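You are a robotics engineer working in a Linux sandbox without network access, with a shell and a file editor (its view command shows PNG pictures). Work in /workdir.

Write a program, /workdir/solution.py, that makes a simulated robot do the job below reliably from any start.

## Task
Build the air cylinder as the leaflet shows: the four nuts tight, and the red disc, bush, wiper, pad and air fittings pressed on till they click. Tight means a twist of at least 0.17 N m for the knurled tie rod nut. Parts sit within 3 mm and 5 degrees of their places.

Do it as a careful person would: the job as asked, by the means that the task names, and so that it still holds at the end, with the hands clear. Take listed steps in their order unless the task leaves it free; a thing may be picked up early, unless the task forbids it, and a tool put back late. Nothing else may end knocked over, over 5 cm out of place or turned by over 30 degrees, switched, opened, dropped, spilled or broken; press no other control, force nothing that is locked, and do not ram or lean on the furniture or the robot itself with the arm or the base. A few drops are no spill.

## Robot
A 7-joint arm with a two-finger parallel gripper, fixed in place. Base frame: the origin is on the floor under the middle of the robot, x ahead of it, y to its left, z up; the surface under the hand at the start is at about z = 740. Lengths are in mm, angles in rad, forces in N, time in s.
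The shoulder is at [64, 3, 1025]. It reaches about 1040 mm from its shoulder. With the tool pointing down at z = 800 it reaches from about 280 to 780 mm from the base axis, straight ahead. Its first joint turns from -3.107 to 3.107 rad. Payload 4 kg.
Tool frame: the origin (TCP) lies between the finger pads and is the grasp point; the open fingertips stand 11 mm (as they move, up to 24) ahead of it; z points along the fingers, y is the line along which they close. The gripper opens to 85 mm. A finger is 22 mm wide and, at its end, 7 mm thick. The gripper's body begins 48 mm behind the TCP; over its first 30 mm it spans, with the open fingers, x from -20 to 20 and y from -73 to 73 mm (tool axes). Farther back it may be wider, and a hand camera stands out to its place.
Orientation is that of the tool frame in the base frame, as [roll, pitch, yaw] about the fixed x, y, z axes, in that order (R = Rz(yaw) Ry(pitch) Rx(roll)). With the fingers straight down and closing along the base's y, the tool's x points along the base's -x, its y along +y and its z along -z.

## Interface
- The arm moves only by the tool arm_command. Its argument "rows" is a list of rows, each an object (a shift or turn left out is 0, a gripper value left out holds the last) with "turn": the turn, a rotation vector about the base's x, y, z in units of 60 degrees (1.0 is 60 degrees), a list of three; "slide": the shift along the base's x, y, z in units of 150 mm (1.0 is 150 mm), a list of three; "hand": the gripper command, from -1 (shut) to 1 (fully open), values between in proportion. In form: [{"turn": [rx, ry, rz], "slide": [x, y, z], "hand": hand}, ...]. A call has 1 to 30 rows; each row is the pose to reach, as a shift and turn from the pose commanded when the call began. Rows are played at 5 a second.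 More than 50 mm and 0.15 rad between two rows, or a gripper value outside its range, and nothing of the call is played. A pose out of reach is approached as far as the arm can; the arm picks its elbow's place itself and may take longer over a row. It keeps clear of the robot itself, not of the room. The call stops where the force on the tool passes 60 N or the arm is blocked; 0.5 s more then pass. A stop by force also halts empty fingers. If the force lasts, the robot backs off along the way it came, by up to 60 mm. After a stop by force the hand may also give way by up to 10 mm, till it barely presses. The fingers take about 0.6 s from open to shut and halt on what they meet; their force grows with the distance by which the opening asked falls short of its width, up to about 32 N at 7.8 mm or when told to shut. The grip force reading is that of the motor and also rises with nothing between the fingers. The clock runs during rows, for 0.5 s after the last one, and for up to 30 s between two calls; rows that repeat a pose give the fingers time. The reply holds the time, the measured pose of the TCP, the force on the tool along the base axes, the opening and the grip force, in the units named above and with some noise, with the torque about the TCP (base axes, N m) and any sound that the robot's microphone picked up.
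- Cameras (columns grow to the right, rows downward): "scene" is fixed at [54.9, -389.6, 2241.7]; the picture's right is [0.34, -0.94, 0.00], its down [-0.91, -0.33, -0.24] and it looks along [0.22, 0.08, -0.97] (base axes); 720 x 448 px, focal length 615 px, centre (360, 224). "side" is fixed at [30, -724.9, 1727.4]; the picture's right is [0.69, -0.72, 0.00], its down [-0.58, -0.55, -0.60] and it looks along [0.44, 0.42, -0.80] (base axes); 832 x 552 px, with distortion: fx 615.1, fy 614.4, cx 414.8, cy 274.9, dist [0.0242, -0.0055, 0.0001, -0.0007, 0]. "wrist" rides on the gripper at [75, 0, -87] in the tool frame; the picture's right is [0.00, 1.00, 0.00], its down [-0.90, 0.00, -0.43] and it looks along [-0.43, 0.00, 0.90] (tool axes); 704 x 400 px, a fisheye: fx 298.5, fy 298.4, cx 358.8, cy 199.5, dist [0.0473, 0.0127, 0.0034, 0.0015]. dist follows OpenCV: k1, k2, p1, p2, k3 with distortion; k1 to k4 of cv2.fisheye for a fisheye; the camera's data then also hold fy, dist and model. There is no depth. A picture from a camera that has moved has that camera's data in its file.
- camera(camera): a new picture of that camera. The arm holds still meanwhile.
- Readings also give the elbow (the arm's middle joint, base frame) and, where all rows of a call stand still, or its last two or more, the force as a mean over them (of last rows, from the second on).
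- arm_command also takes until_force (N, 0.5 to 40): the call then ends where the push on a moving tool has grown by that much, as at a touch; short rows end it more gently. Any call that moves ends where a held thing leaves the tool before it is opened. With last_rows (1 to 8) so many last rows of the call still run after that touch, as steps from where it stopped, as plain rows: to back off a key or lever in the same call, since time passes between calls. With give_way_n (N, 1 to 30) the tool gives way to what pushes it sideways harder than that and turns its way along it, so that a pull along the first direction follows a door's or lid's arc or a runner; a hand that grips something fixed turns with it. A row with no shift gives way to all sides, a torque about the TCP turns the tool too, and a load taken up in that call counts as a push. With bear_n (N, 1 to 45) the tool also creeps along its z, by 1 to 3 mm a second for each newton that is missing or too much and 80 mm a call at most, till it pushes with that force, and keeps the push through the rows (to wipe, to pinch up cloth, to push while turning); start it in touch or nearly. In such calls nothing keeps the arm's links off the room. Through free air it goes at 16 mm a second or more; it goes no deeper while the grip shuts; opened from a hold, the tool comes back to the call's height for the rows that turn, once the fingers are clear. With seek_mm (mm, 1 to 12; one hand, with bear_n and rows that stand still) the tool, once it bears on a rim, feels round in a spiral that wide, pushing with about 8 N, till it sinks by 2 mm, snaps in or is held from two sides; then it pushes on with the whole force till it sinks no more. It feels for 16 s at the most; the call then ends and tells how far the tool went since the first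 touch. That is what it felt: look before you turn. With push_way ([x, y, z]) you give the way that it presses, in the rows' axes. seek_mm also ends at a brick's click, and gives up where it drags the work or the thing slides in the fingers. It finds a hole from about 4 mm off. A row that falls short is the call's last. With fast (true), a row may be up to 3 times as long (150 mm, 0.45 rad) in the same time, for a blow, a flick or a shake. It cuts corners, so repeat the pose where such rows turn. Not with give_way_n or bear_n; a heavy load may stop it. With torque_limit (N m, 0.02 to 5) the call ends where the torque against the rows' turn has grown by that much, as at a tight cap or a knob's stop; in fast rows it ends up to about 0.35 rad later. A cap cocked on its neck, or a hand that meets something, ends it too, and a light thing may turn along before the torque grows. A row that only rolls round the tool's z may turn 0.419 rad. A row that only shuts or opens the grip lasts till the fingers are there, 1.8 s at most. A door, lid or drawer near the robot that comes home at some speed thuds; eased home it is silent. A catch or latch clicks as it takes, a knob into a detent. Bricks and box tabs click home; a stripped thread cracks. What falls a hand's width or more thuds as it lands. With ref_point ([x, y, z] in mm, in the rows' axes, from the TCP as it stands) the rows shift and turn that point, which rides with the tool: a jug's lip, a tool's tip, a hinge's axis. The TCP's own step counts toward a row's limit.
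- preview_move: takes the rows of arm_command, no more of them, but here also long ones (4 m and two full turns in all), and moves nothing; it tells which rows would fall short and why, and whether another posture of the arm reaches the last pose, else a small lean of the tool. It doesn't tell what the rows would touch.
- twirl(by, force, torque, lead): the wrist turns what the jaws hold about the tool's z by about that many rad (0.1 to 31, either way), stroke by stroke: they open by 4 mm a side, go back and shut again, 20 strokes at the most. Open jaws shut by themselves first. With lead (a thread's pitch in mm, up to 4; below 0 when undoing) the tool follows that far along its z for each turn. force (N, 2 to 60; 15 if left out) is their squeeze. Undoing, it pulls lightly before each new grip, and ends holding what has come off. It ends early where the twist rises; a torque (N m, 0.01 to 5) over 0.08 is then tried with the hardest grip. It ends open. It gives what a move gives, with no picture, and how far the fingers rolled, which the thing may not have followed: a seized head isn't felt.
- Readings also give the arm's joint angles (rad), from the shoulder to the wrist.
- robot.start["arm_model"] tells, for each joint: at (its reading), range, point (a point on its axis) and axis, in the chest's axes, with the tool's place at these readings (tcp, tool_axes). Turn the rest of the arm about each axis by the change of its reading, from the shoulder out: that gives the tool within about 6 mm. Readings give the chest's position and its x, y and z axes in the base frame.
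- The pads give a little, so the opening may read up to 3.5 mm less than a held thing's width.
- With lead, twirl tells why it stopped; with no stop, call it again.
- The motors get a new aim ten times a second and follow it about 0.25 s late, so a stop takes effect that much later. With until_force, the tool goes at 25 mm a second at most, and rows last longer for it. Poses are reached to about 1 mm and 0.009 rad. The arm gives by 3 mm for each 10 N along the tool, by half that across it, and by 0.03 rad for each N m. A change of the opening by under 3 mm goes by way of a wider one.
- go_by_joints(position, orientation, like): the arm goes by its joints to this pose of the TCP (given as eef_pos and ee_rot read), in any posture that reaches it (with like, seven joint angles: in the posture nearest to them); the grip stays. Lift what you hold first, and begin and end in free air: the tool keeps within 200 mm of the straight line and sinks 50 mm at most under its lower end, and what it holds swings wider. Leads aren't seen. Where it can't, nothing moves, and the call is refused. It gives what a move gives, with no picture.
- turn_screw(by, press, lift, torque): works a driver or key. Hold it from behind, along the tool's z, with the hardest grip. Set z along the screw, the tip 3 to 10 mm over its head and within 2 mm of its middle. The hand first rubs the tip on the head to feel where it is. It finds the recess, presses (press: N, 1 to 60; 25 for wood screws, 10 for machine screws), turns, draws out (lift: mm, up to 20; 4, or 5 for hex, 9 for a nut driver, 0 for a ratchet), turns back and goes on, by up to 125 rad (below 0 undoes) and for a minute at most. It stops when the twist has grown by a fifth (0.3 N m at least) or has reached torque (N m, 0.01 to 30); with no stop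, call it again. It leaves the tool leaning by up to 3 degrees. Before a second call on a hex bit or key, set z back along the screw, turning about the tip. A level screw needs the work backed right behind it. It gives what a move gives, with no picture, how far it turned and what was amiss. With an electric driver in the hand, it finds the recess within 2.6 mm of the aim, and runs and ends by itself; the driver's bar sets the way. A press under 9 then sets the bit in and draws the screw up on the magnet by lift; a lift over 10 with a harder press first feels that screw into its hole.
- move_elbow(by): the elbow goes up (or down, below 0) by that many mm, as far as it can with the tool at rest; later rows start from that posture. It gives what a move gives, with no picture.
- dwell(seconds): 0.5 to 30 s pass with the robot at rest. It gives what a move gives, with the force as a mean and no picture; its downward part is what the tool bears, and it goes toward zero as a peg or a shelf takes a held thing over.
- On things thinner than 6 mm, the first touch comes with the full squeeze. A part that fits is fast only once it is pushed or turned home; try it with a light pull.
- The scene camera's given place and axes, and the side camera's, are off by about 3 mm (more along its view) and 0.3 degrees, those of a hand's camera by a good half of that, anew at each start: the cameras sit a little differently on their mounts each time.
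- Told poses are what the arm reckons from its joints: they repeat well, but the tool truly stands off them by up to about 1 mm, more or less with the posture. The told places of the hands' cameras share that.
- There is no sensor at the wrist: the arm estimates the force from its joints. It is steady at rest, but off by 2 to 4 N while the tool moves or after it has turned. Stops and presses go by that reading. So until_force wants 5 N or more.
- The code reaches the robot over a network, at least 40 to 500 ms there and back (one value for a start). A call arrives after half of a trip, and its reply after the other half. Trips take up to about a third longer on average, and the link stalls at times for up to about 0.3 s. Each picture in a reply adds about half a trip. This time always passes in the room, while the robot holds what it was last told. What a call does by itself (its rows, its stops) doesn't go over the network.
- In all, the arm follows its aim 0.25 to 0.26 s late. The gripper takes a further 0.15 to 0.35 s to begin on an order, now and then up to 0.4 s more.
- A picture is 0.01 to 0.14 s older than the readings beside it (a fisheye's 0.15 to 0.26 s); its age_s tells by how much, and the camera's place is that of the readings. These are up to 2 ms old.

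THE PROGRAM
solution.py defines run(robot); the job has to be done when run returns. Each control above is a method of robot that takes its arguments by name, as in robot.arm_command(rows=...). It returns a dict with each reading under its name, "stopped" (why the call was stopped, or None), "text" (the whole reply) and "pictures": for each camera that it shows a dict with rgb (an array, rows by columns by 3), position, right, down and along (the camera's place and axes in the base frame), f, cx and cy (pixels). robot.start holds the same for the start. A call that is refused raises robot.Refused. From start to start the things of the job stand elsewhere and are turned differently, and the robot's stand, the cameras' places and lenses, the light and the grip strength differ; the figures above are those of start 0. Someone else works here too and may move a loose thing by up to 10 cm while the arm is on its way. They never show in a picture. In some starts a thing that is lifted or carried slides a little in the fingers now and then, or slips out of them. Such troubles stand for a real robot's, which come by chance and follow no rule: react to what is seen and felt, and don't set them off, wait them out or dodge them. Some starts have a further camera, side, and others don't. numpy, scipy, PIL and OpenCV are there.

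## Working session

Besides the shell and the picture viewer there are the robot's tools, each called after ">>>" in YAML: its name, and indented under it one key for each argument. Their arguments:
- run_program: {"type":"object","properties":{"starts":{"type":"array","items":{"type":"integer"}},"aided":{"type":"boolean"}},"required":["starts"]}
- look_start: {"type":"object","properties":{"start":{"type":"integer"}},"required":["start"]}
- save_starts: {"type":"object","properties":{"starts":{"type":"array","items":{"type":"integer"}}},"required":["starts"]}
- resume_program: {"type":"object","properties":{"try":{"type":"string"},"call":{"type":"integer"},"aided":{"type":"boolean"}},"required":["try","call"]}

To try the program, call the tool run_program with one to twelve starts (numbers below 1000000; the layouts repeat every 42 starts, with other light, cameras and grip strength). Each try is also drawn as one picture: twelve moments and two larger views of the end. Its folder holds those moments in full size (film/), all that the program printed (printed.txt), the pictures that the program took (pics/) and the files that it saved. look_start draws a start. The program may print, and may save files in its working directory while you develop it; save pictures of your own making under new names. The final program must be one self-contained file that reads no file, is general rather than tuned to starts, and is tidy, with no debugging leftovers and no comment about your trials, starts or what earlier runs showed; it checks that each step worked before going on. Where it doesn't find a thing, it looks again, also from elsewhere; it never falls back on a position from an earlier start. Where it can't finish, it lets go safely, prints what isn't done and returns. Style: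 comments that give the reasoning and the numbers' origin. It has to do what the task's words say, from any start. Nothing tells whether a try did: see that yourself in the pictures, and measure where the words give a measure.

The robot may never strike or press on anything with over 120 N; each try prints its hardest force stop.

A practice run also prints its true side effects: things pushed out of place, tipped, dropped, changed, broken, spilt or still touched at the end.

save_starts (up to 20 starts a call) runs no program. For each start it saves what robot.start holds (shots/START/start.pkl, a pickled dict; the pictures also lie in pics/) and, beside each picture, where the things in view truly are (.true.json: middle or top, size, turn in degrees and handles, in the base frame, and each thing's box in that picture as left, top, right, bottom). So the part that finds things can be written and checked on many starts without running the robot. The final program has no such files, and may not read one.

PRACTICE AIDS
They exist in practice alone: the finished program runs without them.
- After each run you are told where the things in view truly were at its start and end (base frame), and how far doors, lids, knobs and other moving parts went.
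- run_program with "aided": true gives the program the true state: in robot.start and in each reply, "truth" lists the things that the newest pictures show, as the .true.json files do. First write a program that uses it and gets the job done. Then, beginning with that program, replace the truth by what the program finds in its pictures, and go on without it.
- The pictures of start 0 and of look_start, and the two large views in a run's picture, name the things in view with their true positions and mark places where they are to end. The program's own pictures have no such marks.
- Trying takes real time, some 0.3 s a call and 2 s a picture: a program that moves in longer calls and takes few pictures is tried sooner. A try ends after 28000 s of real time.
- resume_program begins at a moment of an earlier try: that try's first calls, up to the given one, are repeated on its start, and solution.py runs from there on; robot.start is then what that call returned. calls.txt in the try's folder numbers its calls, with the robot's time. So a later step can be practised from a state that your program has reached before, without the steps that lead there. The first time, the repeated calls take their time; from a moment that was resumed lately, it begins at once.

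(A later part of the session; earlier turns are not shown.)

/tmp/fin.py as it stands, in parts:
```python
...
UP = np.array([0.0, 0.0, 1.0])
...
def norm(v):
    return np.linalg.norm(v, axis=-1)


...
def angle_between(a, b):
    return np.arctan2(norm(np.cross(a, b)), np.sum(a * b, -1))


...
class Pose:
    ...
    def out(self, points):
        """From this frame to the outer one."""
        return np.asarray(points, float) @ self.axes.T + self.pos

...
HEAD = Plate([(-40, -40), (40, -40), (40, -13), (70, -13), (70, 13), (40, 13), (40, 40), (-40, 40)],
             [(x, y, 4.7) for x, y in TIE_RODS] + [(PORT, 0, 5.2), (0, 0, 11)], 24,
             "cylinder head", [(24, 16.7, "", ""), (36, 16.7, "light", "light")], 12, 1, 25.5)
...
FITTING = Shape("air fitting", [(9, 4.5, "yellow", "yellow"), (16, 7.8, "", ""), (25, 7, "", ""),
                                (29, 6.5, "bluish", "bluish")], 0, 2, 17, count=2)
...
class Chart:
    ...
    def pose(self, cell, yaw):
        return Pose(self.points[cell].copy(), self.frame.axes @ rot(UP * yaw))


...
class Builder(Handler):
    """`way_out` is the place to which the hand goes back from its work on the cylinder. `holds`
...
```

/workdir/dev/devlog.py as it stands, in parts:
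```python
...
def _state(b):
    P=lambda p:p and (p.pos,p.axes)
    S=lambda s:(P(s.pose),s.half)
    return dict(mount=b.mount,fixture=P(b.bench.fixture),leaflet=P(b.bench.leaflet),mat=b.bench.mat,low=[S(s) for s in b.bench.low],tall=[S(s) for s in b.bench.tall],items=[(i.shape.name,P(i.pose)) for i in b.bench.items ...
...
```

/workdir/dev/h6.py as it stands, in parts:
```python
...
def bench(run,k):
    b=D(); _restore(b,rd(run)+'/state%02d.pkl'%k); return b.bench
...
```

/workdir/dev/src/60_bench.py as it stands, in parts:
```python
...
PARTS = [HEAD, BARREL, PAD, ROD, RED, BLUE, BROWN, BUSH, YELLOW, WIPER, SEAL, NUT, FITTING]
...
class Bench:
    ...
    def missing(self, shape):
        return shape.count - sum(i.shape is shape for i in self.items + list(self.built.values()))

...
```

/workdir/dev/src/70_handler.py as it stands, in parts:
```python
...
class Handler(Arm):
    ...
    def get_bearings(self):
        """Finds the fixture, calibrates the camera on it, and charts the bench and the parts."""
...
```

```bash
cd /workdir/dev; cat src/70_handler.py
```

```text
# ---------------------------------------------------------------------------------------------
# Looking round, picking up and putting down
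# ---------------------------------------------------------------------------------------------

PLAY = 12.0  # the fingers open by so much more than a part's width
LINK = 50.0  # half the thickness of the arm


def pitch_of(held):
    """How far a held part's axis is turned from the hand's, about the closing line. Above 0,
    the camera is on the hand's lower side once the part is upright."""
    return np.arctan2(-held.axis[0], -held.axis[2])


def crowding(gap):
    """What it costs to pass things this closely. Fits are good to 2 mm, so more overlap is out."""
    return 0.25 * max(0, 7 - gap) + 6 * max(0, -gap) if gap > -2 else np.inf


class Handler(Arm):
    """The arm together with what it has seen. `shape` is the part in the fingers, if any, and
    `held` its pose in the tool's frame."""

    def __init__(self, robot):
        super().__init__(robot)
        self.mount = np.zeros(12)
        self.bench = self.shape = self.held = self.picked_at = self.lost_at = None
        self.bad_grips = []

    def look(self):
        picture = self.call("camera", camera="wrist")["pictures"]["wrist"]
        return View(picture, self.tool, self.opening, self.mount)

    def overlook(self, bearing, radius, height=360):
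        """The tool's pose from which the camera looks straight down on that place."""
        axes = hand_axes(bearing + np.pi / 2) @ rot([0, 0.445, 0])
        return Pose(self.polar(bearing, radius, BENCH + height) - axes @ CAMERA.pos, axes)

    def aloft(self, radius, height, yaw):
        """A pose in free air near by. Beyond a bearing of 1.2 the elbow nears the camera's mast."""
        bearing = np.clip(self.bearing(self.tool.pos), -1.2, 1.2)
        return Pose(self.polar(bearing, radius, BENCH + height), hand_axes(bearing + yaw))

    def survey(self, radius):
        """Pictures along a half circle, 145 mm apart, so that every place shows in several."""
        views = []
        for bearing in np.radians(np.arange(-96, 97, 16)) * (1 if self.aim.pos[1] < 0 else -1):
            if self.bench:
                self.travel(self.made_safe(self.overlook(bearing, radius), hand_cloud(85)), 85)
            else:
                self.follow(self.arc(self.overlook(bearing, radius)), 85)
            views.append(self.look())
        return views

    def get_bearings(self):
        """Finds the fixture, calibrates the camera on it, and charts the bench and the parts."""
        if not self.straighten(self.aloft(400, 360, np.pi / 2)):
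            self.follow(self.arc(self.aloft(440, 360, 0)))
            self.straighten(self.aim)
        for radius in (520, 440):
            views = self.survey(radius)
            self.mount[6:] = np.mean([view.offset for view in views], 0)
            chart = Chart(views, Pose([400, 0, BENCH]), (450, 800))
            score, fixture = chart.best(fixture_pattern, 130, 16, np.arange(-1.5, 1.51, 0.1))
            if score > 0.45:
                break
        else:
            raise Setback("the fixture was not found")
        # Seen from all sides, the camera's own offset can be told from the fixture's.
        yaws = self.bearing(fixture.pos) + vec(2.7, 1.4, 0, -1.4, -2.7)
        self.follow(self.arc(Pose(fixture.out(UP * 250), hand_axes(yaws[0]))))
        close = []
        for yaw in yaws:
            self.follow(self.arc(Pose(fixture.out(UP * 175), hand_axes(yaw))))
            close.append(self.look())
        fixture, self.mount, screws = calibrate(close, fixture, self.mount, False)
        if screws < 6:
            raise Setback("the fixture's screws were not found")
        # Pictures can't tell the bench's height from the camera's; the lug's top (32) is felt.
        on_lug = fixture * Pose([0, PORT + 7, 32 + tip_ahead(0)], hand_axes(np.pi / 2))
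        self.follow(self.arc(on_lug.backed(120)), 0)
        self.move(on_lug.backed(12), 25)
        if self.touch(on_lug.backed(-8)):
            fixture = fixture.shifted(UP * (self.tool.pos - on_lug.pos))
        self.move(on_lug.backed(120), 25)
        fixture, self.mount, _ = calibrate(close, fixture, self.mount, True)
        for view in views:
            view.remount(self.mount)
        self.bench = Bench(Pose(fixture.pos, rot(UP * heading(fixture.axes[:, 0]))), views)
        stand = Solid(Pose(at_height(self.shoulder, BENCH)), [100], 0, 350)  # the robot's own
        self.bench.tall.append(stand)
        self.bench.take_stock(views)

    def cloud(self, opening):
        """Points of the hand and its load, which is taken as slid down to the fingertips."""
        if not self.shape:
            return hand_cloud(opening)
        slide = np.clip(self.shape.height - self.shape.tips - 12, 0, 15)
        return np.r_[hand_cloud(opening), self.held.out(self.shape.cloud - UP * slide)]

    def made_safe(self, pose, cloud):
        """The pose, drawn into the arm's reach and raised until the cloud is 15 mm clear. The
        wrist is freest 450 mm from the shoulder, in the middle of its range."""
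        solids = self.bench.obstacles()
        for _ in range(40):
            points, wrist = pose.out(cloud), self.wrist(pose)
            short = 450 - self.radius(wrist)
            if self.posture(pose, 0.06) is None and abs(short) > 60:
                pose = pose.shifted(10 * level(self.bearing(wrist)) * np.sign(short))
            elif min(gap_to(solids, points).min(), points[:, 2].min() - self.bench.z - 20,
                     gap_to(solids, self.links(pose)).min() - LINK) < 15:
                pose = pose.shifted(12 * UP)
            else:
                break
        return pose

    def drawn_out(self, pose, cloud):
        """The pose, drawn back along the fingers until the cloud is under no overhang."""
        for _ in range(12):
            gaps = [gap_to(self.bench.obstacles(under=z), pose.out(cloud)) for z in (0, 200)]
            if not np.any((gaps[1] < 4) & (gaps[0] > gaps[1] + 10)):
                break
            pose = pose.backed(10)
        return pose

    def travel(self, end, opening=None):
        """Goes over everything on the way, but no higher: a part that slips out falls less far."""
        cloud = np.r_[self.cloud(self.opening), hand_cloud(opening or self.opening)]
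        first, last = (self.drawn_out(pose, cloud) for pose in (self.aim, end))
        way, low = [first] + self.arc(last, first), min(first.pos[2], last.pos[2])
        if self.shape:
            way[1:-1] = [Pose(at_height(pose.pos, low), pose.axes) for pose in way[1:-1]]
        way = [self.made_safe(pose, cloud) for pose in self.eased(way)]
        need = ndimage.maximum_filter1d([pose.pos[2] for pose in way], 3)
        hump = np.minimum(np.maximum.accumulate(need), np.maximum.accumulate(need[::-1])[::-1])
        way = [self.made_safe(Pose(at_height(pose.pos, z), pose.axes), cloud)
               for pose, z in zip(way, hump)]
        poses = [self.aim]
        for pose in [first, *way, last, end]:
            if norm(pose.pos - poses[-1].pos) + norm(pose.turn_to(poses[-1])) > 1e-3:
                poses += self.line(pose, start=poses[-1])
        self.follow(poses[1:] or poses, opening)

    def tidy_posture(self):
        """The elbow drifts sideways as the arm swings round, and the wrist may have bent over to
        its wrong side. Both cost reach. Turning the wrist back takes a wider swing than the robot
        will make with a load."""
        sideways = level(self.bearing(self.wrist(self.tool)) + np.pi / 2)
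        if abs((self.elbow - self.shoulder) @ sideways) > 110 or self.joints[5] < 0:
            self.travel(self.aloft(440, 290, 0))
            if not self.straighten(self.aim) and self.shape:
                self.put_down()

    def search_near(self, place, shape):
        """Looks round a place from three sides: on the head, on the base, and on the bench."""
        bench, views = self.bench, []
        bearing, radius = self.bearing(place), np.clip(self.radius(place), 380, 600)
        for side, out in ((-100, -50), (0, 70), (100, -50)):
            pose = self.overlook(bearing + side / radius, radius + out, 320)
            self.travel(self.made_safe(pose, hand_cloud(85)), 85)
            views.append(self.look())
        levels = [(bench.fixture.out(UP * height), (90, 110)) for height in (118, 32)
                  if norm(bench.fixture.into(place)[:2]) < 150]
        for centre, half in levels + [(at_height(place, bench.z), (240, 240))]:
            bench.screen(views, centre[2], bench.items)
            if bench.missing(shape):
                bench.find(bench.chart(views, centre, half), shape, least=0.7)

    def search_bench(self, radius, _):
        views = self.survey(radius)
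        self.bench.screen(views, self.bench.z)
        self.bench.take_stock(views)

    def locate(self, shape):
        """A loose part of this shape. Where one is lost, looks where it was last, then over the
        whole bench, then round the fixture, then over the bench from nearer and from farther."""
        bench, near, wide = self.bench, self.search_near, self.search_bench
        if self.lost_at is not None or not bench.known(shape):
            for search, where in ((near, self.lost_at), (wide, 520), (near, bench.fixture.pos),
                                  (wide, 400), (wide, 600)):
                if where is not None and bench.missing(shape):
                    search(where, shape)
        self.lost_at = None
        if not bench.known(shape):
            raise Defeat(f"the {shape.name} is nowhere to be seen")
        return min(bench.known(shape),
                   key=lambda item: (item.lying, norm(item.middle - self.tool.pos)))

    def hand_cost(self, tool, openings, solids, back=0):
        """The crowding of the hand on its way to a pose from so far back; inf if it can't be.
        The fingertips may come right down to the bench, the rest of the hand should not."""
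        cloud = np.concatenate([hand_cloud(opening) for opening in openings])
        heights = tool.out(cloud)[:, 2] - self.bench.z
        if heights.min() < -1 or any(self.posture(tool.backed(b)) is None for b in (0, back)):
            return np.inf
        gap = min(heights[cloud[:, 2] < -10].min() - 3,
                  gap_to(solids, self.links(tool)).min() - LINK - 10)
        for distance in range(0, back + 1, 10):
            if crowding(gap) < np.inf:
                gap = min(gap, gap_to(solids, tool.backed(distance).out(cloud), 8).min())
        return crowding(gap)

    def raising(self, item, tool):
        """Tool poses that stand the lying rod up while its heavy foot stays on the bench."""
        foot, turn, poses = item.pose.out(UP * 16), swing(item.pose.axis, UP), []
        for share in np.linspace(0, 1, 20)[1:]:
            rod = item.pose.turned(turn * share, foot)
            lift = self.bench.floor(foot)[2] + 4 * share - rod.pos[2] - ROD.lowest(rod.axis)
            poses.append(tool.turned(turn * share, foot).shifted(UP * lift))
        return poses

    def plan_grip(self, item, misfit_of):
        """The best grip, if any: one that suits the fitting, else one that comes near it, with
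        room for the hand, the part in view on the way in, little lean, little turning, and
        unlike those that have failed."""
        shape, choices = item.shape, []
        for lean in np.radians([0, *range(9, 64, 6)]):
            for tool in [*item.grips(lean), *item.grips(-lean)] if lean else item.grips(0.0):
                misfit = misfit_of(tool.inverse() * item.pose, 0.06)
                cost = (12 + 6 * misfit) * (misfit > 0) + lean + 0.3 * norm(self.aim.turn_to(tool))
                cost += 3 * sum(abs(bad.axes[:, 1] @ tool.axes[:, 1]) > 0.93
                                for bad in self.bad_grips if norm(bad.pos - tool.pos) < 8)
                if shape is ROD and item.lying and misfit:  # only carried: it must balance
                    cost += 0.3 * abs(item.pose.into(tool.out(UP * 17))[2] - ROD.balance) + 7 * lean
                choices.append((cost, misfit, tool))
        best, solids = (np.inf, None), self.bench.obstacles(item, 0)
        openings = shape.width, shape.width + PLAY
        for cost, misfit, tool in sorted(choices, key=lambda choice: choice[0]):
            if cost >= best[0]:
                break
            # Where there is room under a thin ring, the fingertips reach past it.
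            for deeper in (2, 0) if shape.flat else (0,):
                grip = tool.backed(-deeper)
                total = cost + 0.8 * (not deeper) + self.hand_cost(grip, openings, solids, 60)
                for back in (25, 95) if total < best[0] else ():
                    total += 0.2 * (12 - self.bench.sight(item, grip.backed(back).out(CAMERA.pos)))
                if shape is ROD and item.lying and not misfit and total < best[0]:
                    total += max(self.hand_cost(pose, openings[:1], solids)
                                 for pose in self.raising(item, grip)[::2])
                if total < best[0]:
                    best = total, grip
        return best[1]

    def make_room(self, item):
        """Takes the nearest neighbour of a part away, or else pushes the part itself."""
        def any_grip(*_):
            return 1.0
        cloud = item.pose.out(item.shape.cloud)
        gaps = {other: gap_to(other.solids, cloud).min() for other in self.bench.items}
        for other in sorted(gaps, key=gaps.get):
            if other is not item and gaps[other] < 35 and self.plan_grip(other, any_grip):
                self.pick(other, any_grip)
                return self.put_down()
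        self.shove(item)
        self.miss(item, "can't be reached")

    def shove(self, item):
        """Pushes a part that the fingers can't get round toward the open, if there is a way."""
        bench, best = self.bench, (np.inf, None, None)
        solids, cloud = bench.obstacles(item), item.pose.out(item.shape.cloud) + 3 * UP
        for way in heading(bench.fixture.axes[:, 0]) + np.arange(16) * np.pi / 8:
            push = level(way) * 70
            gaps = [gap_to(solids, cloud + push * share).min() for share in np.linspace(0, 1, 12)]
            if min(gaps) < min(gaps[0], 1) - 1.5 or not bench.open_mat(item.middle + push, 40):
                continue
            room = min(50, gap_to(solids, at_height(item.middle + push, bench.z + 4)))
            behind = item.middle + level(way) * (((cloud - item.middle) @ level(way)).min() - 11)
            for yaw in (way + np.pi / 2, way - np.pi / 2):
                for lean in [(x, y, 0) for x in (0, 0.5, -0.5) for y in (0, 0.5, -0.5)]:
                    start = Pose(at_height(behind, cloud[:, 2].min() + 8 * norm(lean)),
                                 hand_axes(yaw, lean)).backed(tip_ahead(0))
                    cost = norm(lean) - 0.05 * room + 0.01 * abs(self.radius(behind + push) - 480)
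                    if cost < best[0]:
                        cost += max(self.hand_cost(start.shifted(push * share), [0], solids, 45)
                                    for share in np.linspace(0, 1, 5))
                    if cost < best[0]:
                        best = cost, start, push
        _, start, push = best
        log('NOTE shove', best[0], push)  # DEV
        if start:
            self.travel(start.backed(45), 0)
            self.touch(start)
            self.touch(self.aim.shifted(push), 8)
            self.touch(self.aim.backed(45), 10)

    def miss(self, item, why):
        self.bench.items.remove(item)
        self.lost_at = item.middle
        raise Setback(f"the {item.shape.name} {why}")

    def look_closer(self, item, views, afresh=False):
        view = self.look()
        self.bench.screen([view], item.middle[2], set(self.bench.items) - {item})
        seen = self.bench.recheck(item, views + [view], afresh)
        if seen is None:
            self.bench.refuted.append(item)
            self.miss(item, "is not where it was")
        return seen, list(seen.views)

    def close_in(self, item, misfit_of):
        """Looks at a part from afar and from just before the grip; gives it and the grip. Seen
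        aslant, a small part looks alike any way up, so one that fell is first seen from above.
        So is one under the head's overhang, which may hide it from the later looks."""
        shape, views, pose = item.shape, [], None
        opening = shape.width + PLAY
        if (item.lying and shape is not ROD or shape.stubby and item not in self.bench.first_items
                or not self.bench.sight(item, item.middle + 200 * UP)):
            out = at_height(item.middle - self.bench.fixture.pos, 0)
            eye = item.middle + unit(out) * max(0, 140 - norm(out))  # past the head's overhang
            pose = self.overlook(self.bearing(eye), self.radius(eye), 200)
            self.travel(self.made_safe(pose, hand_cloud(opening)), opening)
            item, views = self.look_closer(item, views, afresh=True)
        for count in range(7):
            grip = self.plan_grip(item, misfit_of)
            if grip is None:
                self.make_room(item)
                raise Setback(f"the {shape.name} is hemmed in")
            near = grip.backed(14 + (shape.width if item.lying else shape.height - shape.tips))
            slack = max(1, count - 2)  # some parts' fits keep wavering a little
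            if count and (norm(pose.turn_to(near)) < 0.15 * slack
                          and norm(near.pos - pose.pos) < 6 * slack):
                return item, grip
            pose = near if count else self.made_safe(near.backed(70), hand_cloud(opening))
            if not count or norm(self.aim.turn_to(pose)) > 0.3:
                self.travel(pose, opening)
            elif self.touch(pose, 10):
                self.bad_grips.append(grip)
                self.move(self.aim.backed(30), 15)
                self.miss(item, "could not be got at")
            if views and not self.bench.sight(item, self.tool.out(CAMERA.pos)):
                continue
            before, (item, views) = item, self.look_closer(item, views)
            if shape.stubby and norm(item.middle - before.middle) > 15:
                raise Setback(f"the {shape.name} has moved")
        self.miss(item, "can't be made out")

    def pick(self, item, misfit_of):
        """Grips and lifts a part. The opening tells whether it is in the fingers; the pads give
        by up to 3.5 mm."""
        item, grip = self.close_in(item, misfit_of)
        shape, before = item.shape, self.aim
        trouble = self.touch(grip) and norm(grip.pos - self.tool.pos) > 2.5
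        if not trouble:
            # Well short of the width gives the full force, and the fingers don't snap shut on a
            # slip. On a lying part the pads may cover its widest band.
            self.set_opening(shape.width - 14)
            trouble = not shape.width - 3.5 < self.opening < 2 * shape.radius + 2.5
        if trouble:
            on_neck = shape is NUT and item.pose.axis[2] > 0.9 and 14 < self.opening < 18
            self.set_opening(shape.width + PLAY)
            self.move(before)
            if on_neck:
                item.pose = item.overturned()
                raise Setback("a nut stands on its head")
            if any(norm(bad.pos - grip.pos) < 30 for bad in self.bad_grips):
                self.shove(item)
            self.bad_grips.append(grip)
            self.miss(item, "could not be got between the fingers")
        self.bench.items.remove(item)
        self.shape, self.held = shape, squeezed(shape, self.tool.inverse() * item.pose)
        self.picked_at = item.middle
        log('HELD', shape.name, self.held.pos, 'pitch %.3f' % pitch_of(self.held))  # DEV
        if shape is ROD and item.lying and not misfit_of(self.held):
            self.follow(self.raising(item, self.aim))
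        else:
            self.move(self.aim.backed(30), 15)

    def check_hold(self):
        """Measures the held part's pose anew. It may be where it was gripped, have slid down, or
        have turned as well. The freer a fit, the better it scores by chance, so it must win by
        more. The rod's long outline leaves little to chance."""
        shape, view, tool = self.shape, self.look(), self.tool
        pose, pads = tool * self.held, tool.out(UP * (tip_ahead(shape.width) - 3))
        drops = -np.outer(np.arange(-6, shape.height - shape.tips), UP)
        turned = [pose.turned(tool.axes[:, 1] * pitch, pads)
                  for pitch in np.arange(-6, 7) * min(0.08, 2.5 / shape.height)]
        # A shift along the line of sight hardly shows, so it is taken to be small.
        across = np.outer(np.arange(-10, 11), unit(np.cross(pads - view.pos, tool.axes[:, 1])))
        fits = []
        for guesses, shifts, spread, tilt, lead in (([pose], drops[6:7], (1, 0.3, 0.3), 0.004, 0),
                                                    ([pose], drops[8:], (0.3, 0.3, 2), 0.004, 0.12),
                                                    (turned, across, (2, 0.3, 2), 0.1, 0.3)):
            guess = best_guess(shape, guesses, shifts, [view], True)
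            fit = refine(shape, guess, [view], spread, tilt, (2.5, 1.5), tool.axes)
            score = likeness(shape, fit, [view], cluttered=True)[0]
            fits.append((score - lead * (0.4 if shape is ROD else 1), tool.inverse() * fit))
        log('  hold', shape.name, *['| %s %.2f s=%.2f' % ((p.pos - self.held.pos).round(1), pitch_of(p) - pitch_of(self.held), s) for s, p in fits], 'NOTE' * int(np.argmax([s for s, _ in fits])))  # DEV
        score, held = max(fits, key=lambda fit: fit[0])
        if score < (0.45 if shape is NUT else 0.25):  # a nut looks much alike any way up
            self.put_down()
            raise Setback(f"the {shape.name} hangs askew in the fingers")
        self.held = held

    def ways_down(self):
        """(cost, lean of the hand) for putting the held part down, the best first. Let go at half
        the slant that would topple it, it comes to stand; else it is laid on its side."""
        shape, pitch = self.shape, pitch_of(self.held)
        toppling = np.arctan2(shape.bands[0][1], shape.balance)
        lying = np.arccos(shape.attitudes()[:2][-1][2])
        leans = np.clip([pitch, pitch - np.sign(pitch) * lying, *np.linspace(-1, 1, 13)], -1, 1)
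        slants = abs(pitch - leans)
        return sorted(zip(np.where(slants < toppling / 2, 10 * slants / toppling,
                                   12 + 10 * abs(slants - lying)), leans))

    def regrip_cost(self, lying, solids):
        """The crowding of the leaning grip that the held part needs next if it is laid there."""
        item, opening = Item(self.shape, lying, []), self.shape.width + PLAY
        return min([8] + [self.hand_cost(grip, [opening], solids, 60)
                          for grip in [*item.grips(0.85), *item.grips(-0.85)]
                          if grip.axis @ lying.axis < 0])

    def free_place(self):
        """A tool pose that has the held part on free mat, within easy reach and away from the
        bench's edge. A part that is laid down lies crosswise, as suits a leaning grip."""
        bench, shape, solids = self.bench, self.shape, self.bench.obstacles()
        spots = bench.fixture.out([(x, y, 0) for x in range(-240, 400, 20)
                                   for y in range(-600, 600, 20)])
        room = np.minimum(gap_to(solids, spots + 4 * UP), gap_to(bench.tall, spots + 90 * UP) - 20)
        easy = 120 * np.cos(pitch_of(self.held)) ** 2  # a leaning hand has a narrower reach
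        cost = (np.maximum(0, shape.radius + 50 - room) + 0.08 * norm(spots - self.tool.pos)
                + np.maximum(0, abs(self.radius(spots) - 470) - easy)
                + 30 * ~bench.open_mat(spots, 130)
                + 1e3 * ~bench.open_mat(spots, 50 + shape.radius))
        load = self.held.out(shape.cloud)
        best = np.inf, None
        for way_cost, lean in self.ways_down():
            for k in np.argsort(cost)[:120:6] if way_cost < best[0] else []:
                for yaw in np.arange(12) * np.pi / 6:
                    axes = hand_axes(yaw, [0, lean, 0])
                    part = shape.resting(spots[k], axes @ self.held.axis)
                    tool = Pose(part.pos - axes @ self.held.pos, axes)
                    tips = tool.out([(x, 0, tip_ahead(shape.width)) for x in (-11, 11)])
                    tool = tool.shifted(UP * max(0, bench.z - tips[:, 2].min()))
                    total = (way_cost + 0.05 * cost[k] + 0.3 * norm(self.aim.turn_to(tool))
                             + 3 * abs(part.axis @ level(self.bearing(spots[k]))))
                    if total < best[0]:
                        total += self.hand_cost(tool, [shape.width + PLAY], solids, 60)
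                        total += crowding(gap_to(solids, tool.out(load)).min() - 15)
                    if total < best[0] and abs(part.axis[2]) < 0.8:
                        total += self.regrip_cost(bench.nearest_rest(shape, part), solids)
                    if total < best[0]:
                        best = total, tool
        if best[1] is None:
            raise Defeat(f"there is no room to put the {shape.name} down")
        return best[1]

    def put_down(self):
        place = self.free_place()
        self.travel(place.shifted(UP * 35))
        self.touch(place.shifted(-UP * 6))
        shape = self.shape
        rest = self.bench.nearest_rest(shape, self.tool * self.held)
        self.bench.items.append(Item(shape, rest, []))
        self.let_go()
        self.move(self.aim.backed(shape.height - shape.tips + 15), 25)

    def let_go(self):
        self.set_opening(self.shape.width + PLAY - 2)
        self.shape = self.held = None


def squeezed(shape, held):
    """A part's pose in the hand once the flat pads have centred and squared it. A round part's
    y is laid along the closing line."""
    point = held.out(UP * (shape.tips + shape.grip[1]) / 2)
    held = held.turned(swing(held.axis, held.axis * [1, 0, 1]), point).shifted([0, -point[1], 0])
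    if (shape.flat or shape is BARREL) and held.axis[2] > 0:  # these fit either way up
        held = held.turned(vec(0, np.pi, 0), held.out(UP * shape.height / 2))
    if shape.round:
        held.axes = rot([0, np.arctan2(held.axis[0], held.axis[2]), 0])
    return held
```

```bash
cd /workdir/dev; cat > x14.py <<'EOF'
# survey only, compared with the truth
def run(robot):
    b=Builder(robot); T={}
    _look=b.call
    def call(control,**k):
        r=_look(control,**k)
        for t in r.get('truth') or []: T[(t['name'],tuple(t['centre']))]=t
        return r
    b.call=call
    b.get_bearings(); out=[]
    for it in b.bench.items:
        c=it.middle+(it.pose.axes[:,0]*15 if it.shape is HEAD else 0)
        ts=[t for t in T.values() if it.shape.name in t['name']]
        if not ts: out.append('notruth '+it.shape.name); continue
        t=min(ts,key=lambda t:norm(t['centre']-c)); e=c-t['centre']; tl=np.degrees(angle_between(it.pose.axis,UP))
        if (norm(e)>6 or abs(tl-t['tilt'])>8 or it.score<0.5) and not (it.shape is FITTING and norm(e)>30 and it.score>.6): out.append('%s e=%s tilt %.0f/%d s=%.2f'%(it.shape.name,e.round(1),tl,t['tilt'],it.score))
    log('SURVEY',len(b.bench.items),'MISSING',[s.name for s in PARTS if b.bench.missing(s)],'; '.join(out))
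    pickle.dump(_state(b),open('state00.pkl','wb')); pickle.dump(list(T.values()),open('truth.pkl','wb'))
EOF
./mk x14.py
```

```text
(no output)
```

>>> run_program:
  starts: [94]
  aided: true

```text
start 94: the program ran to its end; ended at 77 s after 43 calls; force stops 0; side effects: none; picture: runs/058_start94/film.png
truly, at the start (base frame, mm): barrel seal middle [552.0, 16.0, 747.0], turned -89.0 degrees; piston rod middle [590.0, -396.0, 756.0], turned 51.0 degrees; piston seal middle [617.0, 139.0, 744.0], turned -124.0 degrees; sensor ring middle [698.0, 139.0, 743.0], turned -110.0 degrees; cushion ring middle [488.0, 130.0, 750.0], turned -93.0 degrees; cylinder barrel middle [605.0, -320.0, 772.0], turned -73.0 degrees; cylinder head middle [336.0, -531.0, 758.0], turned -6.0 degrees; retaining disc middle [477.0, 37.0, 752.0], turned -93.0 degrees; knurled tie rod nut middle [402.0, -78.0, 751.0], turned -106.0 degrees; knurled tie rod nut middle [615.0, -230.0, 751.0], turned -71.0 degrees; knurled tie rod nut middle [605.0, -63.0, 751.0], turned -64.0 degrees; knurled tie rod nut middle [375.0, 31.0, 751.0], turned 98.0 degrees; rod bush middle [379.0, -225.0, 752.0], turned -145.0 degrees; rod wiper ring middle [408.0, 140.0, 744.0], turned -87.0 degrees; pressure pad middle [341.0, 101.0, 752.0], turned 25.0 degrees; air fitting middle [605.0, -520.0, 755.0], turned 89.0 degrees
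truly, at the end (base frame, mm): barrel seal middle [552.0, 16.0, 747.0], turned -89.0 degrees; piston rod middle [590.0, -396.0, 756.0], turned 51.0 degrees; piston seal middle [617.0, 139.0, 744.0], turned -124.0 degrees; sensor ring middle [698.0, 139.0, 743.0], turned -110.0 degrees; cushion ring middle [488.0, 130.0, 750.0], turned -93.0 degrees; cylinder barrel middle [605.0, -320.0, 772.0], turned -73.0 degrees; cylinder head middle [336.0, -531.0, 758.0], turned -6.0 degrees; retaining disc middle [477.0, 37.0, 752.0], turned -93.0 degrees; knurled tie rod nut middle [402.0, -78.0, 751.0], turned -106.0 degrees; knurled tie rod nut middle [615.0, -230.0, 751.0], turned -71.0 degrees; knurled tie rod nut middle [605.0, -63.0, 751.0], turned -64.0 degrees; knurled tie rod nut middle [375.0, 31.0, 751.0], turned 98.0 degrees; rod bush middle [379.0, -225.0, 752.0], turned -145.0 degrees; rod wiper ring middle [408.0, 140.0, 744.0], turned -87.0 degrees; pressure pad middle [341.0, 101.0, 752.0], turned 25.0 degrees; air fitting middle [605.0, -520.0, 755.0], turned 89.0 degrees
```

```bash
cd /workdir; grep -E "find|SURVEY" runs/058_start94/log.txt | cut -c1-200; cat dev/src/20_view.py | sed -n 1,157p
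```

```text
   find cylinder head 1.32/0.93@320,-529,17,0
   find cylinder barrel 1.29/0.90@604,-320,31,0
   find pressure pad 0.41/0.23@470,-302,33,0 0.40/0.23@531,-175,43,0 0.40/0.23@550,-166,48,70
   find piston rod 0.60/0.37@588,-395,16,99 0.44/0.23@683,-399,16,98 0.43/0.20@677,-381,16,98
   find retaining disc 
   find piston seal -0.05/0.15@595,-514,24,90 -0.06/0.14@617,-525,24,89
   find sensor ring 0.40/0.51@585,-389,22,90 0.12/0.28@426,-480,23,89 0.08/0.25@826,-774,23,90
   find rod bush 1.19/0.80@378,-225,11,0
   find cushion ring 
   find rod wiper ring 
   find barrel seal 
   find tie rod nut 1.29/0.93@615,-230,11,0 0.93/0.56@615,-229,11,90 0.72/0.52@615,-230,11,179 0.58/0.34@457,-135,21,0 0.55/0.33@457,-173,21,0 0.51/0.40@457,-173,31,90
   find air fitting 1.39/0.94@605,-519,14,0 1.28/0.95@349,-282,14,0
SURVEY 8 MISSING ['pressure pad', 'retaining disc', 'piston seal', 'sensor ring', 'cushion ring', 'rod wiper ring', 'barrel seal', 'tie rod nut'] piston rod e=[-1.   0.1 -0.1] tilt 99/99 s=0.37; tie r
def tip_ahead(opening):
    """How far the fingertips stand ahead of the TCP. They swing on 57.5 mm links, which gives
    the described 11 mm when open and 24 mm when shut."""
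    return np.sqrt(57.5 ** 2 - (opening / 2 - 5.5) ** 2) - 33.2


def finger_prisms(opening):
    """The gripper's pieces as (half width in x, outline in y and z), measured in the hand
    camera's pictures: pad, its backing, inner link, middle joint, outer link; then the palm."""
    y, z = opening / 2, tip_ahead(opening)
    one_side = [
        (11.0, [(y, z), (y + 7, z), (y + 7, z - 38), (y, z - 38)]),
        (8.0, [(y + 7, z - 9), (y + 13, z - 11), (y + 13, z - 38), (y + 7, z - 38)]),
        (14.0, [(y, z - 38), (y + 13, z - 37), (22, -72), (8, -66)]),
        (8.0, [(y + 10, z - 42), (y + 28, z - 45), (y + 28, z - 62), (y + 4, z - 62)]),
        (14.0, [(y + 20, z - 44), (y + 32, z - 45), (71, -78), (56, -78)])]
    prisms = [(w, np.array(o) * [side, 1]) for w, o in one_side for side in (1, -1)]
    return prisms + [(20.0, vec((-25, -52), (25, -52), (40, -78), (-40, -78)))]


@lru_cache(16)
def hand_cloud(opening):
    """Points all over the gripper (7 mm apart), the wrist, the camera and the wrist's housing
    opposite, in the tool's frame."""
    points = [(x, *yz) for half, outline in finger_prisms(opening)
              for x in np.linspace(-half, half, int(half / 3.6) + 2)
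              for a, b in zip(outline, np.roll(outline, 1, 0))
              for yz in np.linspace(a, b, int(norm(b - a) / 7) + 1, endpoint=False)]
    points += [42 * level(a * np.pi / 6) - UP * z for a in range(12) for z in range(105, 360, 25)]
    points += [r * level(a * np.pi / 12) - UP * 80 for a in range(24) for r in (26, 34, 42)]
    points += [(x, y, z) for x in range(40, 101, 15) for y in range(-30, 31, 15)
               for z in (-72, -100, -130)]
    points += [(x, y, z) for x in (-45, -60, -75) for y in range(-45, 46, 15)
               for z in (-133, -150, -170)]
    return vec(*points)


# ---------------------------------------------------------------------------------------------
# The hand camera, and the colours in its pictures
# ---------------------------------------------------------------------------------------------

def ramp(x, zero, one):
    return np.clip((x - zero) / (one - zero), 0, 1)


# Where the description puts the hand camera in the tool's frame (axes: right, down, along).
CAMERA = Pose([75, 0, -87], rot([0, -0.445, 0]) @ rot(UP * np.pi / 2))


class View:
    """A picture of the hand camera (a fisheye) with its place, and the colours in it."""

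    def __init__(self, picture, tool, opening, mount):
        self.rgb = np.array(picture["rgb"], np.uint8)
        self.focal = vec(picture["f"], picture["fy"])
        self.centre = vec(picture["cx"], picture["cy"])
        self.lens = np.r_[picture["dist"][::-1], 1.0]
        u, _, vt = np.linalg.svd(np.array([picture[k] for k in ("right", "down", "along")]).T)
        self.told, self.tool = Pose(picture["position"], u @ vt), tool
        carried = tool * CAMERA
        self.offset = np.r_[self.told.pos - carried.pos, rotvec_of(self.told.axes @ carried.axes.T)]
        self.pos, self.axes = carried.pos, carried.axes
        self._hide_gripper(opening)
        self.remount(mount)
        self.colours = self._sort_colours()

    def remount(self, mount):
        """Corrects the told place: by a shift and a turn in the camera's own axes (six numbers),
        and by its mean offset from the place where the tool's reading puts it (six more)."""
        axes = rot(-mount[9:]) @ self.told.axes
        self.pos = self.told.pos - mount[6:9] + axes @ mount[:3]
        self.axes = axes @ rot(mount[3:6])

    def project(self, points):
        q = (points - self.pos) @ self.axes
        off = np.hypot(q[..., 0], q[..., 1]) + 1e-9
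        angle = np.minimum(np.arctan2(off, q[..., 2]), 1.5)
        scale = angle * np.polyval(self.lens, angle * angle) / off
        return q[..., :2] * scale[..., None] * self.focal + self.centre

    def sees(self, uv):
        return sample(self.clear, uv)

    def shows(self, colour, uv):
        """How much (0 to 1) these pixels are of that colour."""
        return sample(self.colours[colour], uv) / 255

    def hide(self, points):
        """Rules out the pixels behind a convex thing."""
        hull = cv2.convexHull(np.round(self.project(points)).astype(np.int32))
        cv2.fillConvexPoly(self.clear, hull, 0)

    def _hide_gripper(self, opening):
        self.clear = np.zeros(self.rgb.shape[:2], np.uint8)
        cv2.circle(self.clear[2:-2], tuple(int(c) for c in self.centre), 345, 1, -1)  # bright disc
        for half, outline in finger_prisms(opening):
            self.hide(self.tool.out([(x, y, z) for x in (half, -half) for y, z in outline]))
        no_chinks = cv2.morphologyEx(self.clear, cv2.MORPH_OPEN, np.ones((15, 15), np.uint8))
        self.clear = cv2.erode(no_chinks, np.ones((7, 7), np.uint8), borderValue=0)

    def _sort_colours(self):
        """Light and colour cast vary, so the log ratios of red and blue to green, and the log
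        brightness, count from those of the bench's green mat."""
        r, g, b = cv2.split(np.log(cv2.GaussianBlur(self.rgb.astype(np.float32), (0, 0), 0.6) + 10))
        tones = np.stack([r - g, b - g, g])
        greenish = (tones[0] < -0.11) & (tones[1] < 0) & (g > 4) & (self.clear > 0)
        mat = np.median(tones[:, greenish], 1) if greenish.sum() > 500 else vec(-0.17, -0.15, 5)
        tones -= mat[:, None, None]
        return {name: np.uint8(255 * share(*tones)) for name, share in COLOURS.items()}


def greyness(r, b):
    return ramp(r + b, 0.08, 0.2) * ramp(abs(r - b - 0.03), 0.24, 0.14)


def best_nearby(image):
    return cv2.dilate(image, np.ones((7, 7)))


def tint_share(strong, weak, v):
    """A tint bleeds over edges, most of all onto dark ground. This is what is left of it."""
    tint = np.exp(v + strong) - np.exp(v + weak)
    return tint / np.maximum(best_nearby(tint), 0.25)


def yellowness(r, b, v):
    """Yellow pales in bright light, so its edge is put where tint or brightness has fallen half
    way. Where brass glares white, only the patch's fringe tells its colour."""
    yellow = np.maximum(ramp(tint_share(r, b, v), 0.4, 0.6) * ramp(b, -0.05, -0.2),
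                        ramp(v, 0.1, 0.3) * ramp(b, 0.07, 0) * ramp(r - b, 0.1, 0.18))
    glare = v > v.max() - 0.08
    patches, _ = ndimage.label(cv2.dilate(np.uint8(glare), np.ones((5, 5))))
    fringed = np.bincount(patches.ravel(), ((yellow - 0.4) * ~glare).ravel()) > 0
    yellow = np.maximum(yellow, glare & fringed[patches])
    return yellow * ramp(v - best_nearby(np.where(yellow > 0.7, v, -3)), -0.6, -0.25)


# Typical (red, blue, brightness) against the mat: black (.16, .15, -.7), metal and white (.18,
# .14, .4), blue (-.2, .6), brown (.29, .03, -.5), red (1.2, .1), yellow and brass (.3, -.7),
# green (-.46, -.33). The ramps lie about half way between neighbours.
COLOURS = {
    "mat": lambda r, b, v: ramp(np.hypot(r, b), 0.16, 0.08) * ramp(v, -0.9, -0.6),
    "black": lambda r, b, v: np.maximum(greyness(r, b) * ramp(v, -0.15, -0.45),
                                        ramp(v, -0.5, -0.8) * ramp(abs(r - b), 0.24, 0.14)),
    "light": lambda r, b, v: greyness(r, b) * ramp(v, -0.35, -0.05),
    "blue": lambda r, b, v: ramp(b - r, 0.3, 0.6) * ramp(tint_share(b, r, v), 0.2, 0.4),
    "bluish": lambda r, b, v: ramp(b - r, 0.16, 0.42) * ramp(tint_share(b, r, v), 0.2, 0.4),
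    "brown": lambda r, b, v: (ramp(r - b, 0.09, 0.19) * ramp(v, -0.05, -0.3) * ramp(r, 0.6, 0.45)
                              * ramp(b, -0.2, -0.1)),
    "red": lambda r, b, v: ramp(r, 0.4, 0.75) * ramp(b, -0.35, -0.2),
    "yellow": yellowness,
    "brass": lambda r, b, v: np.maximum(yellowness(r, b, v),
                                        ramp(r - b, 0.45, 0.8) * ramp(b, -0.05, -0.2)),
    "green": lambda r, b, v: ramp(r - 0.1 * v, -0.12, -0.3) * ramp(b, -0.05, -0.18),
}
```

```bash
cd /workdir; cat dev/src/45_shapes.py
```

```text
# ---------------------------------------------------------------------------------------------
# The parts' shapes, and fitting them to pictures
# ---------------------------------------------------------------------------------------------

def circle(radius, z, centre=(0, 0)):
    """Points and tangents round a level circle."""
    angles = np.linspace(0, 2 * np.pi, int(16 + 1.3 * radius), endpoint=False)
    return level(angles) * radius + vec(*centre, z), level(angles + np.pi / 2)


def stretch(a, b):
    """Points and tangents along a straight edge, short of its corners."""
    count = int(norm(b - a) / 4) + 1
    return a + np.outer((np.arange(count) + 0.5) / count, b - a), np.tile(unit(b - a), (count, 1))


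class Shape:
    """A turned part as it is to be fitted: bands (top, radius, colour of the faces, colour of
    the side) from its foot at z = 0 up. Polished sides mirror the room and have no colour.
    grip is the band that the fingers hold; tips is the height of their ends then."""

    round = True

    def __init__(self, name, bands, bore, grip, tips, count=1):
        self.name, self.bore, self.tips, self.count = name, bore, tips, count
        self.bands = [(low, *band) for low, band in zip([0] + [b[0] for b in bands], bands)]
        self.height = bands[-1][0]
        self.radius = max(band[1] for band in bands)
        self.grip, self.width = self.bands[grip][:2], 2 * bands[grip][1]
        self.balance = np.average([(low + top) / 2 for low, top, *_ in self.bands], weights=[
            (top - low) * (r * r - bore * bore) for low, top, r, _, _ in self.bands])
        self.flat = self.height < 10
        self.stubby = self.round and 10 < self.height < 40  # it may land any way up
        self.cloud = np.concatenate([circle(radius, z)[0] for low, top, radius, _, _ in self.bands
                                     for z in np.linspace(low, top, int((top - low) / 8) + 2)])

    def hollow(self, radius):
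        """The bore in the band with this radius. Rings are chamfered alike inside and outside."""
        return self.bore + (self.radius - radius) * self.flat

    def edges(self, eye):
        found = []
        for low, top, radius, _, _ in self.bands:
            found += [circle(r, z) for r in (radius, self.hollow(radius)) for z in (low, top) if r]
            if norm(eye[:2]) > 1.5 * radius:
                for side in (1, -1):
                    p = radius * level(heading(eye) + side * np.arccos(radius / norm(eye[:2])))
                    found.append(stretch(p + UP * low, p + UP * top))
        return found

    def surfaces(self, eye, rays, shrink):
        """Per surface: the distance along each ray, whether the ray meets it, and its colour."""
        a, b = np.sum(rays[:, :2] ** 2, 1) + 1e-12, rays[:, :2] @ eye[:2]
        for low, top, radius, face, side in self.bands:
            bore = self.bore and self.hollow(radius) + shrink
            low, top, radius = low + shrink, top - shrink, radius - shrink
            for z in (low, top):
                t = (z - eye[2]) / (rays[:, 2] + 1e-12)
                r = norm(eye[:2] + rays[:, :2] * t[:, None])
                yield t, (r <= radius) & (r >= bore), face
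            for r, sign, colour in ((radius, -1, side), (bore, 1, side if self.flat else "")):
                root = b * b - a * (eye[:2] @ eye[:2] - r * r)
                t = (sign * np.sqrt(np.maximum(root, 0)) - b) / a
                z = eye[2] + t * rays[:, 2]
                yield t, (root > 0) & (z > low) & (z < top), colour

    def cast(self, eye, points, shrink=0.0):
        """Distance and colour ("air" for none) of what is first met toward each point."""
        depth, seen = np.full(len(points), np.inf), np.full(len(points), "air", "U6")
        for t, met, colour in self.surfaces(eye, unit(points - eye), shrink):
            nearer = met & (t > 0) & (t < depth)
            depth[nearer], seen[nearer] = t[nearer], colour
        return depth, seen

    def outline(self, eye):
        """The edges seen from eye: points, the way across each, the colours ahead and behind."""
        points, along = map(np.concatenate, zip(*self.edges(eye)))
        across = unit(np.cross(along, points - eye))
        keep = self.cast(eye, points, 0.1)[0] > norm(points - eye) - 0.05
        points, across = points[keep], across[keep]
        return (points, across, self.cast(eye, points + 1.2 * across)[1],
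                self.cast(eye, points - 1.2 * across)[1])

    def when_lying(self, colours):
        """On its side, brass has dark stripes, and steel mirrors the ceiling in its flanks and
        the mat in its faces."""
        polished = not all(band[4] for band in self.bands)
        changes = {"yellow": "brass", **({"": "light", "light": ""} if polished else {"": "brass"})}
        return np.select([colours == old for old in changes], list(changes.values()), colours)

    def lowest(self, axis):
        """Height of the lowest point over the origin when the part's axis points this way."""
        sine = np.hypot(axis[0], axis[1])
        return min(z * axis[2] - radius * sine for low, top, radius, _, _ in self.bands
                   for z in (low, top))

    def resting(self, spot, axis=UP):
        """The pose with this axis in which its middle is over spot and it rests at that height."""
        return standing(at_height(spot - axis * self.height / 2, spot[2] - self.lowest(axis)), axis)

    def attitudes(self):
        """Its axis in each way that it can rest: upright, on its side, on its head."""
        if self is SEAL or not self.round:
            return [UP]
        if self.flat:
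            return [UP, vec(1, 0, 0)]
        lying = min((vec(np.sin(a), 0, np.cos(a)) for a in np.radians(np.arange(65, 106))),
                    key=lambda axis: self.balance * axis[2] - self.lowest(axis))
        return [UP, lying] + [-UP] * self.stubby

    def solids(self, pose):
        return [Solid(pose, [radius], low, top) for low, top, radius, _, _ in self.bands]


class Cord(Shape):
    """An O-ring: its outline runs at the cord's radius from its middle circle."""

    def outline(self, eye):
        half = self.height / 2
        middle, along = circle(self.radius - half, half)
        across = unit(np.cross(along, middle - eye))
        across = np.r_[across, -across]
        return (np.r_[middle, middle] - half * across, across, np.full(len(across), "black"),
                np.full(len(across), "air"))


class Plate(Shape):
    """A level face with holes, given by its corners; bands may stand on it."""

    round = False

    def __init__(self, corners, holes, face, *arguments):
        super().__init__(*arguments)
        self.corners, self.holes, self.face = np.array(corners, float), holes, face
        self.cloud = np.concatenate([points for points, _ in self.edges(UP)] + [self.cloud])

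    def edges(self, eye):
        corners = [at_height(c, self.face) for c in self.corners]
        return (super().edges(eye) + [circle(r, self.face, (x, y)) for x, y, r in self.holes]
                + [stretch(a, b) for a, b in zip(corners, corners[1:] + corners[:1])])

    def surfaces(self, eye, rays, shrink):
        yield from super().surfaces(eye, rays, shrink)
        t = (self.face - shrink - eye[2]) / (rays[:, 2] + 1e-12)
        x, y = (eye[:2] + rays[:, :2] * t[:, None]).T
        met = np.zeros(len(t), bool)
        for a, b in zip(self.corners, np.roll(self.corners, 1, 0)):
            met ^= ((a[1] > y) != (b[1] > y)) & (x < a[0])  # all edges run along x or y
        for hole_x, hole_y, r in self.holes:
            met &= np.hypot(x - hole_x, y - hole_y) > r
        yield t, met, "light"

    def solids(self, pose):
        return super().solids(pose) + [Solid(pose, (40, 40), 6, self.face),
                                       Solid(pose * Pose([55, 0, 0]), (15, 13), 6, self.face)]


def ring(name, colour, outside, bore, height, chamfer=1):
    """A ring by its diameters. It is gripped with the fingertips just clear of its foot."""
    narrow = outside / 2 - chamfer
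    bands = [(chamfer, narrow), (height - chamfer, outside / 2), (height, narrow)]
    return Shape(name, [(*band, colour, colour) for band in bands], bore / 2, 1, 0.8)


TIE_RODS = [(30, 30), (-30, -30), (30, -30), (-30, 30)]  # crosswise, the order of tightening
PORT = 58.0  # from the cylinder's axis to the port in either lug

SEAL = Cord("barrel seal", [(4, 29, "black", "black")], 25, 0, 0.2)
ROD = Shape("piston rod", [(15, 6, "", ""), (21, 24.5, "light", ""), (33, 13.8, "light", ""),
                           (122, 8, "", ""), (137, 4.8, "light", "")], 0, 3, 97)
BLUE = ring("piston seal", "blue", 49, 28.2, 8)
BROWN = ring("sensor ring", "brown", 46, 28.8, 6, 0.7)
RED = ring("retaining disc", "red", 49, 16.4, 8, 1.5)
YELLOW = ring("cushion ring", "yellow", 34, 16.6, 6, 0.8)
BARREL = Shape("cylinder barrel", [(64, 28, "light", "")], 25, 0, 54)
HEAD = Plate([(-40, -40), (40, -40), (40, -13), (70, -13), (70, 13), (40, 13), (40, 40), (-40, 40)],
             [(x, y, 4.7) for x, y in TIE_RODS] + [(PORT, 0, 5.2), (0, 0, 11)], 24,
             "cylinder head", [(24, 16.7, "", ""), (36, 16.7, "light", "light")], 12, 1, 25.5)
NUT = Shape("tie rod nut", [(9, 8.2, "black", "black"), (22.6, 12, "black", "black")], 0, 1, 14.5,
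            count=4)
BUSH = Shape("rod bush", [(16, 10.8, "yellow", "yellow"), (24, 14, "yellow", "yellow")], 8.3, 1, 17)
WIPER = ring("rod wiper ring", "green", 27.4, 16.8, 8, 1.8)
PAD = Shape("pressure pad", [(18, 13.5, "black", "black"), (24, 20, "light", "light")], 0, 1, 12)
FITTING = Shape("air fitting", [(9, 4.5, "yellow", "yellow"), (16, 7.8, "", ""), (25, 7, "", ""),
                                (29, 6.5, "bluish", "bluish")], 0, 2, 17, count=2)
FITTING.balance = 15  # its upper end is light, so it lies level on its hexagon


def seen_outline(shape, pose, view):
    """A part's outline in a view, and how far inside each edge its colour begins. Lying, its
    polished sides mirror the ceiling only where they face upward."""
    points, across, *sides = shape.outline(pose.into(view.pos))
    inset = np.zeros(len(points))
    if abs(pose.axis[2]) < 0.5:
        flank = (abs(across[:, 2]) < 0.02) & ((sides[0] == "") != (sides[1] == ""))
        inset = 0.3 * norm(points[:, :2]) * flank
        sides = [shape.when_lying(side) for side in sides]
    return points, across, inset, *sides


def likeness(shape, pose, views, shifts=np.zeros((1, 3)), cluttered=False):
    """For each shift of the pose, how well (up to 1) the part's colours end at its outline.
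    Before a cluttered ground, which may have the same colour, a step in brightness will do."""
    total, seen, count = np.zeros(len(shifts)), np.zeros(len(shifts)), 0
    for view in views:
        points, across, inset, ahead, behind = seen_outline(shape, pose, view)
        step = max(1.0, 1.4 * norm(view.pos - pose.pos) / view.focal[0])  # past the blur
        for colour in (set(ahead) | set(behind)) & set(COLOURS):
            side = (ahead == colour).astype(float) - (behind == colour)
            own = side != 0
            if own.any():
                inside, outside = (
                    view.project(pose.out((points + across * (side * by)[:, None])[own])
                                 + shifts[:, None]) for by in (step + inset, -step))
                clear = view.sees(inside) * view.sees(outside)
                ends = 1 - view.shows(colour, outside)
                if cluttered:
                    contrast = norm(sample(view.rgb, inside) - sample(view.rgb, outside))
                    ends = np.maximum(ends, 0.8 * ramp(contrast, 20, 70))
                total += np.sum(clear * view.shows(colour, inside) * ends, 1)
                seen += clear.sum(1)
                count += own.sum()
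    return total / np.maximum(seen, 0.4 * count + 1e-9)


def best_guess(shape, guesses, shifts, views, cluttered=False):
    scores = np.array([likeness(shape, guess, views, shifts, cluttered) for guess in guesses])
    guess, shift = np.unravel_index(scores.argmax(), scores.shape)
    return guesses[guess].shifted(shifts[shift])


def trace_edges(shape, pose, view, reach):
    """Seeks each edge of the outline within reach pixels. Gives the part's points, where they
    are seen, the direction across the edge (out of the part), and how clear the edge is."""
    points, across, _, ahead, behind = seen_outline(shape, pose, view)
    swap = ~np.isin(behind, list(COLOURS))
    across = np.where(swap[:, None], -across, across)
    inner, outer = np.where(swap, ahead, behind), np.where(swap, behind, ahead)
    uv = view.project(pose.out(points))
    normal = unit(view.project(pose.out(points + 0.1 * across)) - uv)
    steps = np.arange(-reach - 1, reach + 1.01, 0.25)
    line = uv[:, None] + steps[:, None] * normal[:, None]
    slope = norm(ndimage.gaussian_filter1d(sample(view.rgb, line), 2.5, 1, order=1, mode="nearest"))
    liking = np.tile(np.exp(-(steps / reach) ** 2), (len(uv), 1))
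    for colour in set(inner) & set(COLOURS):
        own = (inner == colour) & (outer != colour)
        shift = 1.5 * normal[own, None]
        liking[own] *= 0.15 + ramp(view.shows(colour, line[own] - shift)
                                   - view.shows(colour, line[own] + shift), 0, 0.7)
    peaks = (slope[:, 4:-4] >= slope[:, 3:-5]) & (slope[:, 4:-4] > slope[:, 5:-3])
    merit = (slope * liking)[:, 4:-4] * peaks
    best, rows = merit.argmax(1) + 4, np.arange(len(uv))
    before, peak, after = (slope[rows, best + k] for k in (-1, 0, 1))
    offset = steps[best] + 0.125 * (after - before) / np.maximum(2 * peak - before - after, 1e-6)
    weight = ramp(merit.max(1), 0.3, 2.0) * view.sees(line[:, 0]) * view.sees(line[:, -1])
    weight *= np.where(np.isin(inner, list(COLOURS)) & (inner != outer), 1.0, 0.25)
    keep = weight > 0.05
    return points[keep], (uv + offset[:, None] * normal)[keep], normal[keep], weight[keep]


def refine(shape, pose, views, spread=(20, 20, 20), tilt=1.0, reaches=(4, 2.5, 1.5),
           axes=np.eye(3)):
    """Fits a pose to the edges in the views. spread (mm, along the axes) and tilt (rad) tell how
    far it may be off. Chamfers and blur make outlines a little thinner; that is fitted along."""
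    middle = pose.out(UP * shape.height / 2)
    known = vec(*spread, *np.broadcast_to(tilt, 2), 1e-3 if shape.round else 1.0, 0.5)

    def moved(x):
        return pose.turned(pose.axes @ x[3:6], middle).shifted(axes @ x[:3])

    def misses(x):
        at, found = moved(x), []
        for view, (points, uv, normal, weight) in zip(views, traces):
            miss = np.sum((view.project(at.out(points)) - uv) * normal, 1) + x[6]
            found.append(weight * miss / np.sqrt(0.25 + miss * miss))  # stray edges count little
        return np.concatenate(found + [x / known])

    x = np.zeros(7)
    for reach in reaches:
        traces = [trace_edges(shape, moved(x), view, reach) for view in views]
        x = least_squares(misses, x, x_scale=np.minimum(known, [1, 1, 1, .05, .05, .05, 1]),
                          max_nfev=15).x
    return moved(x)
```

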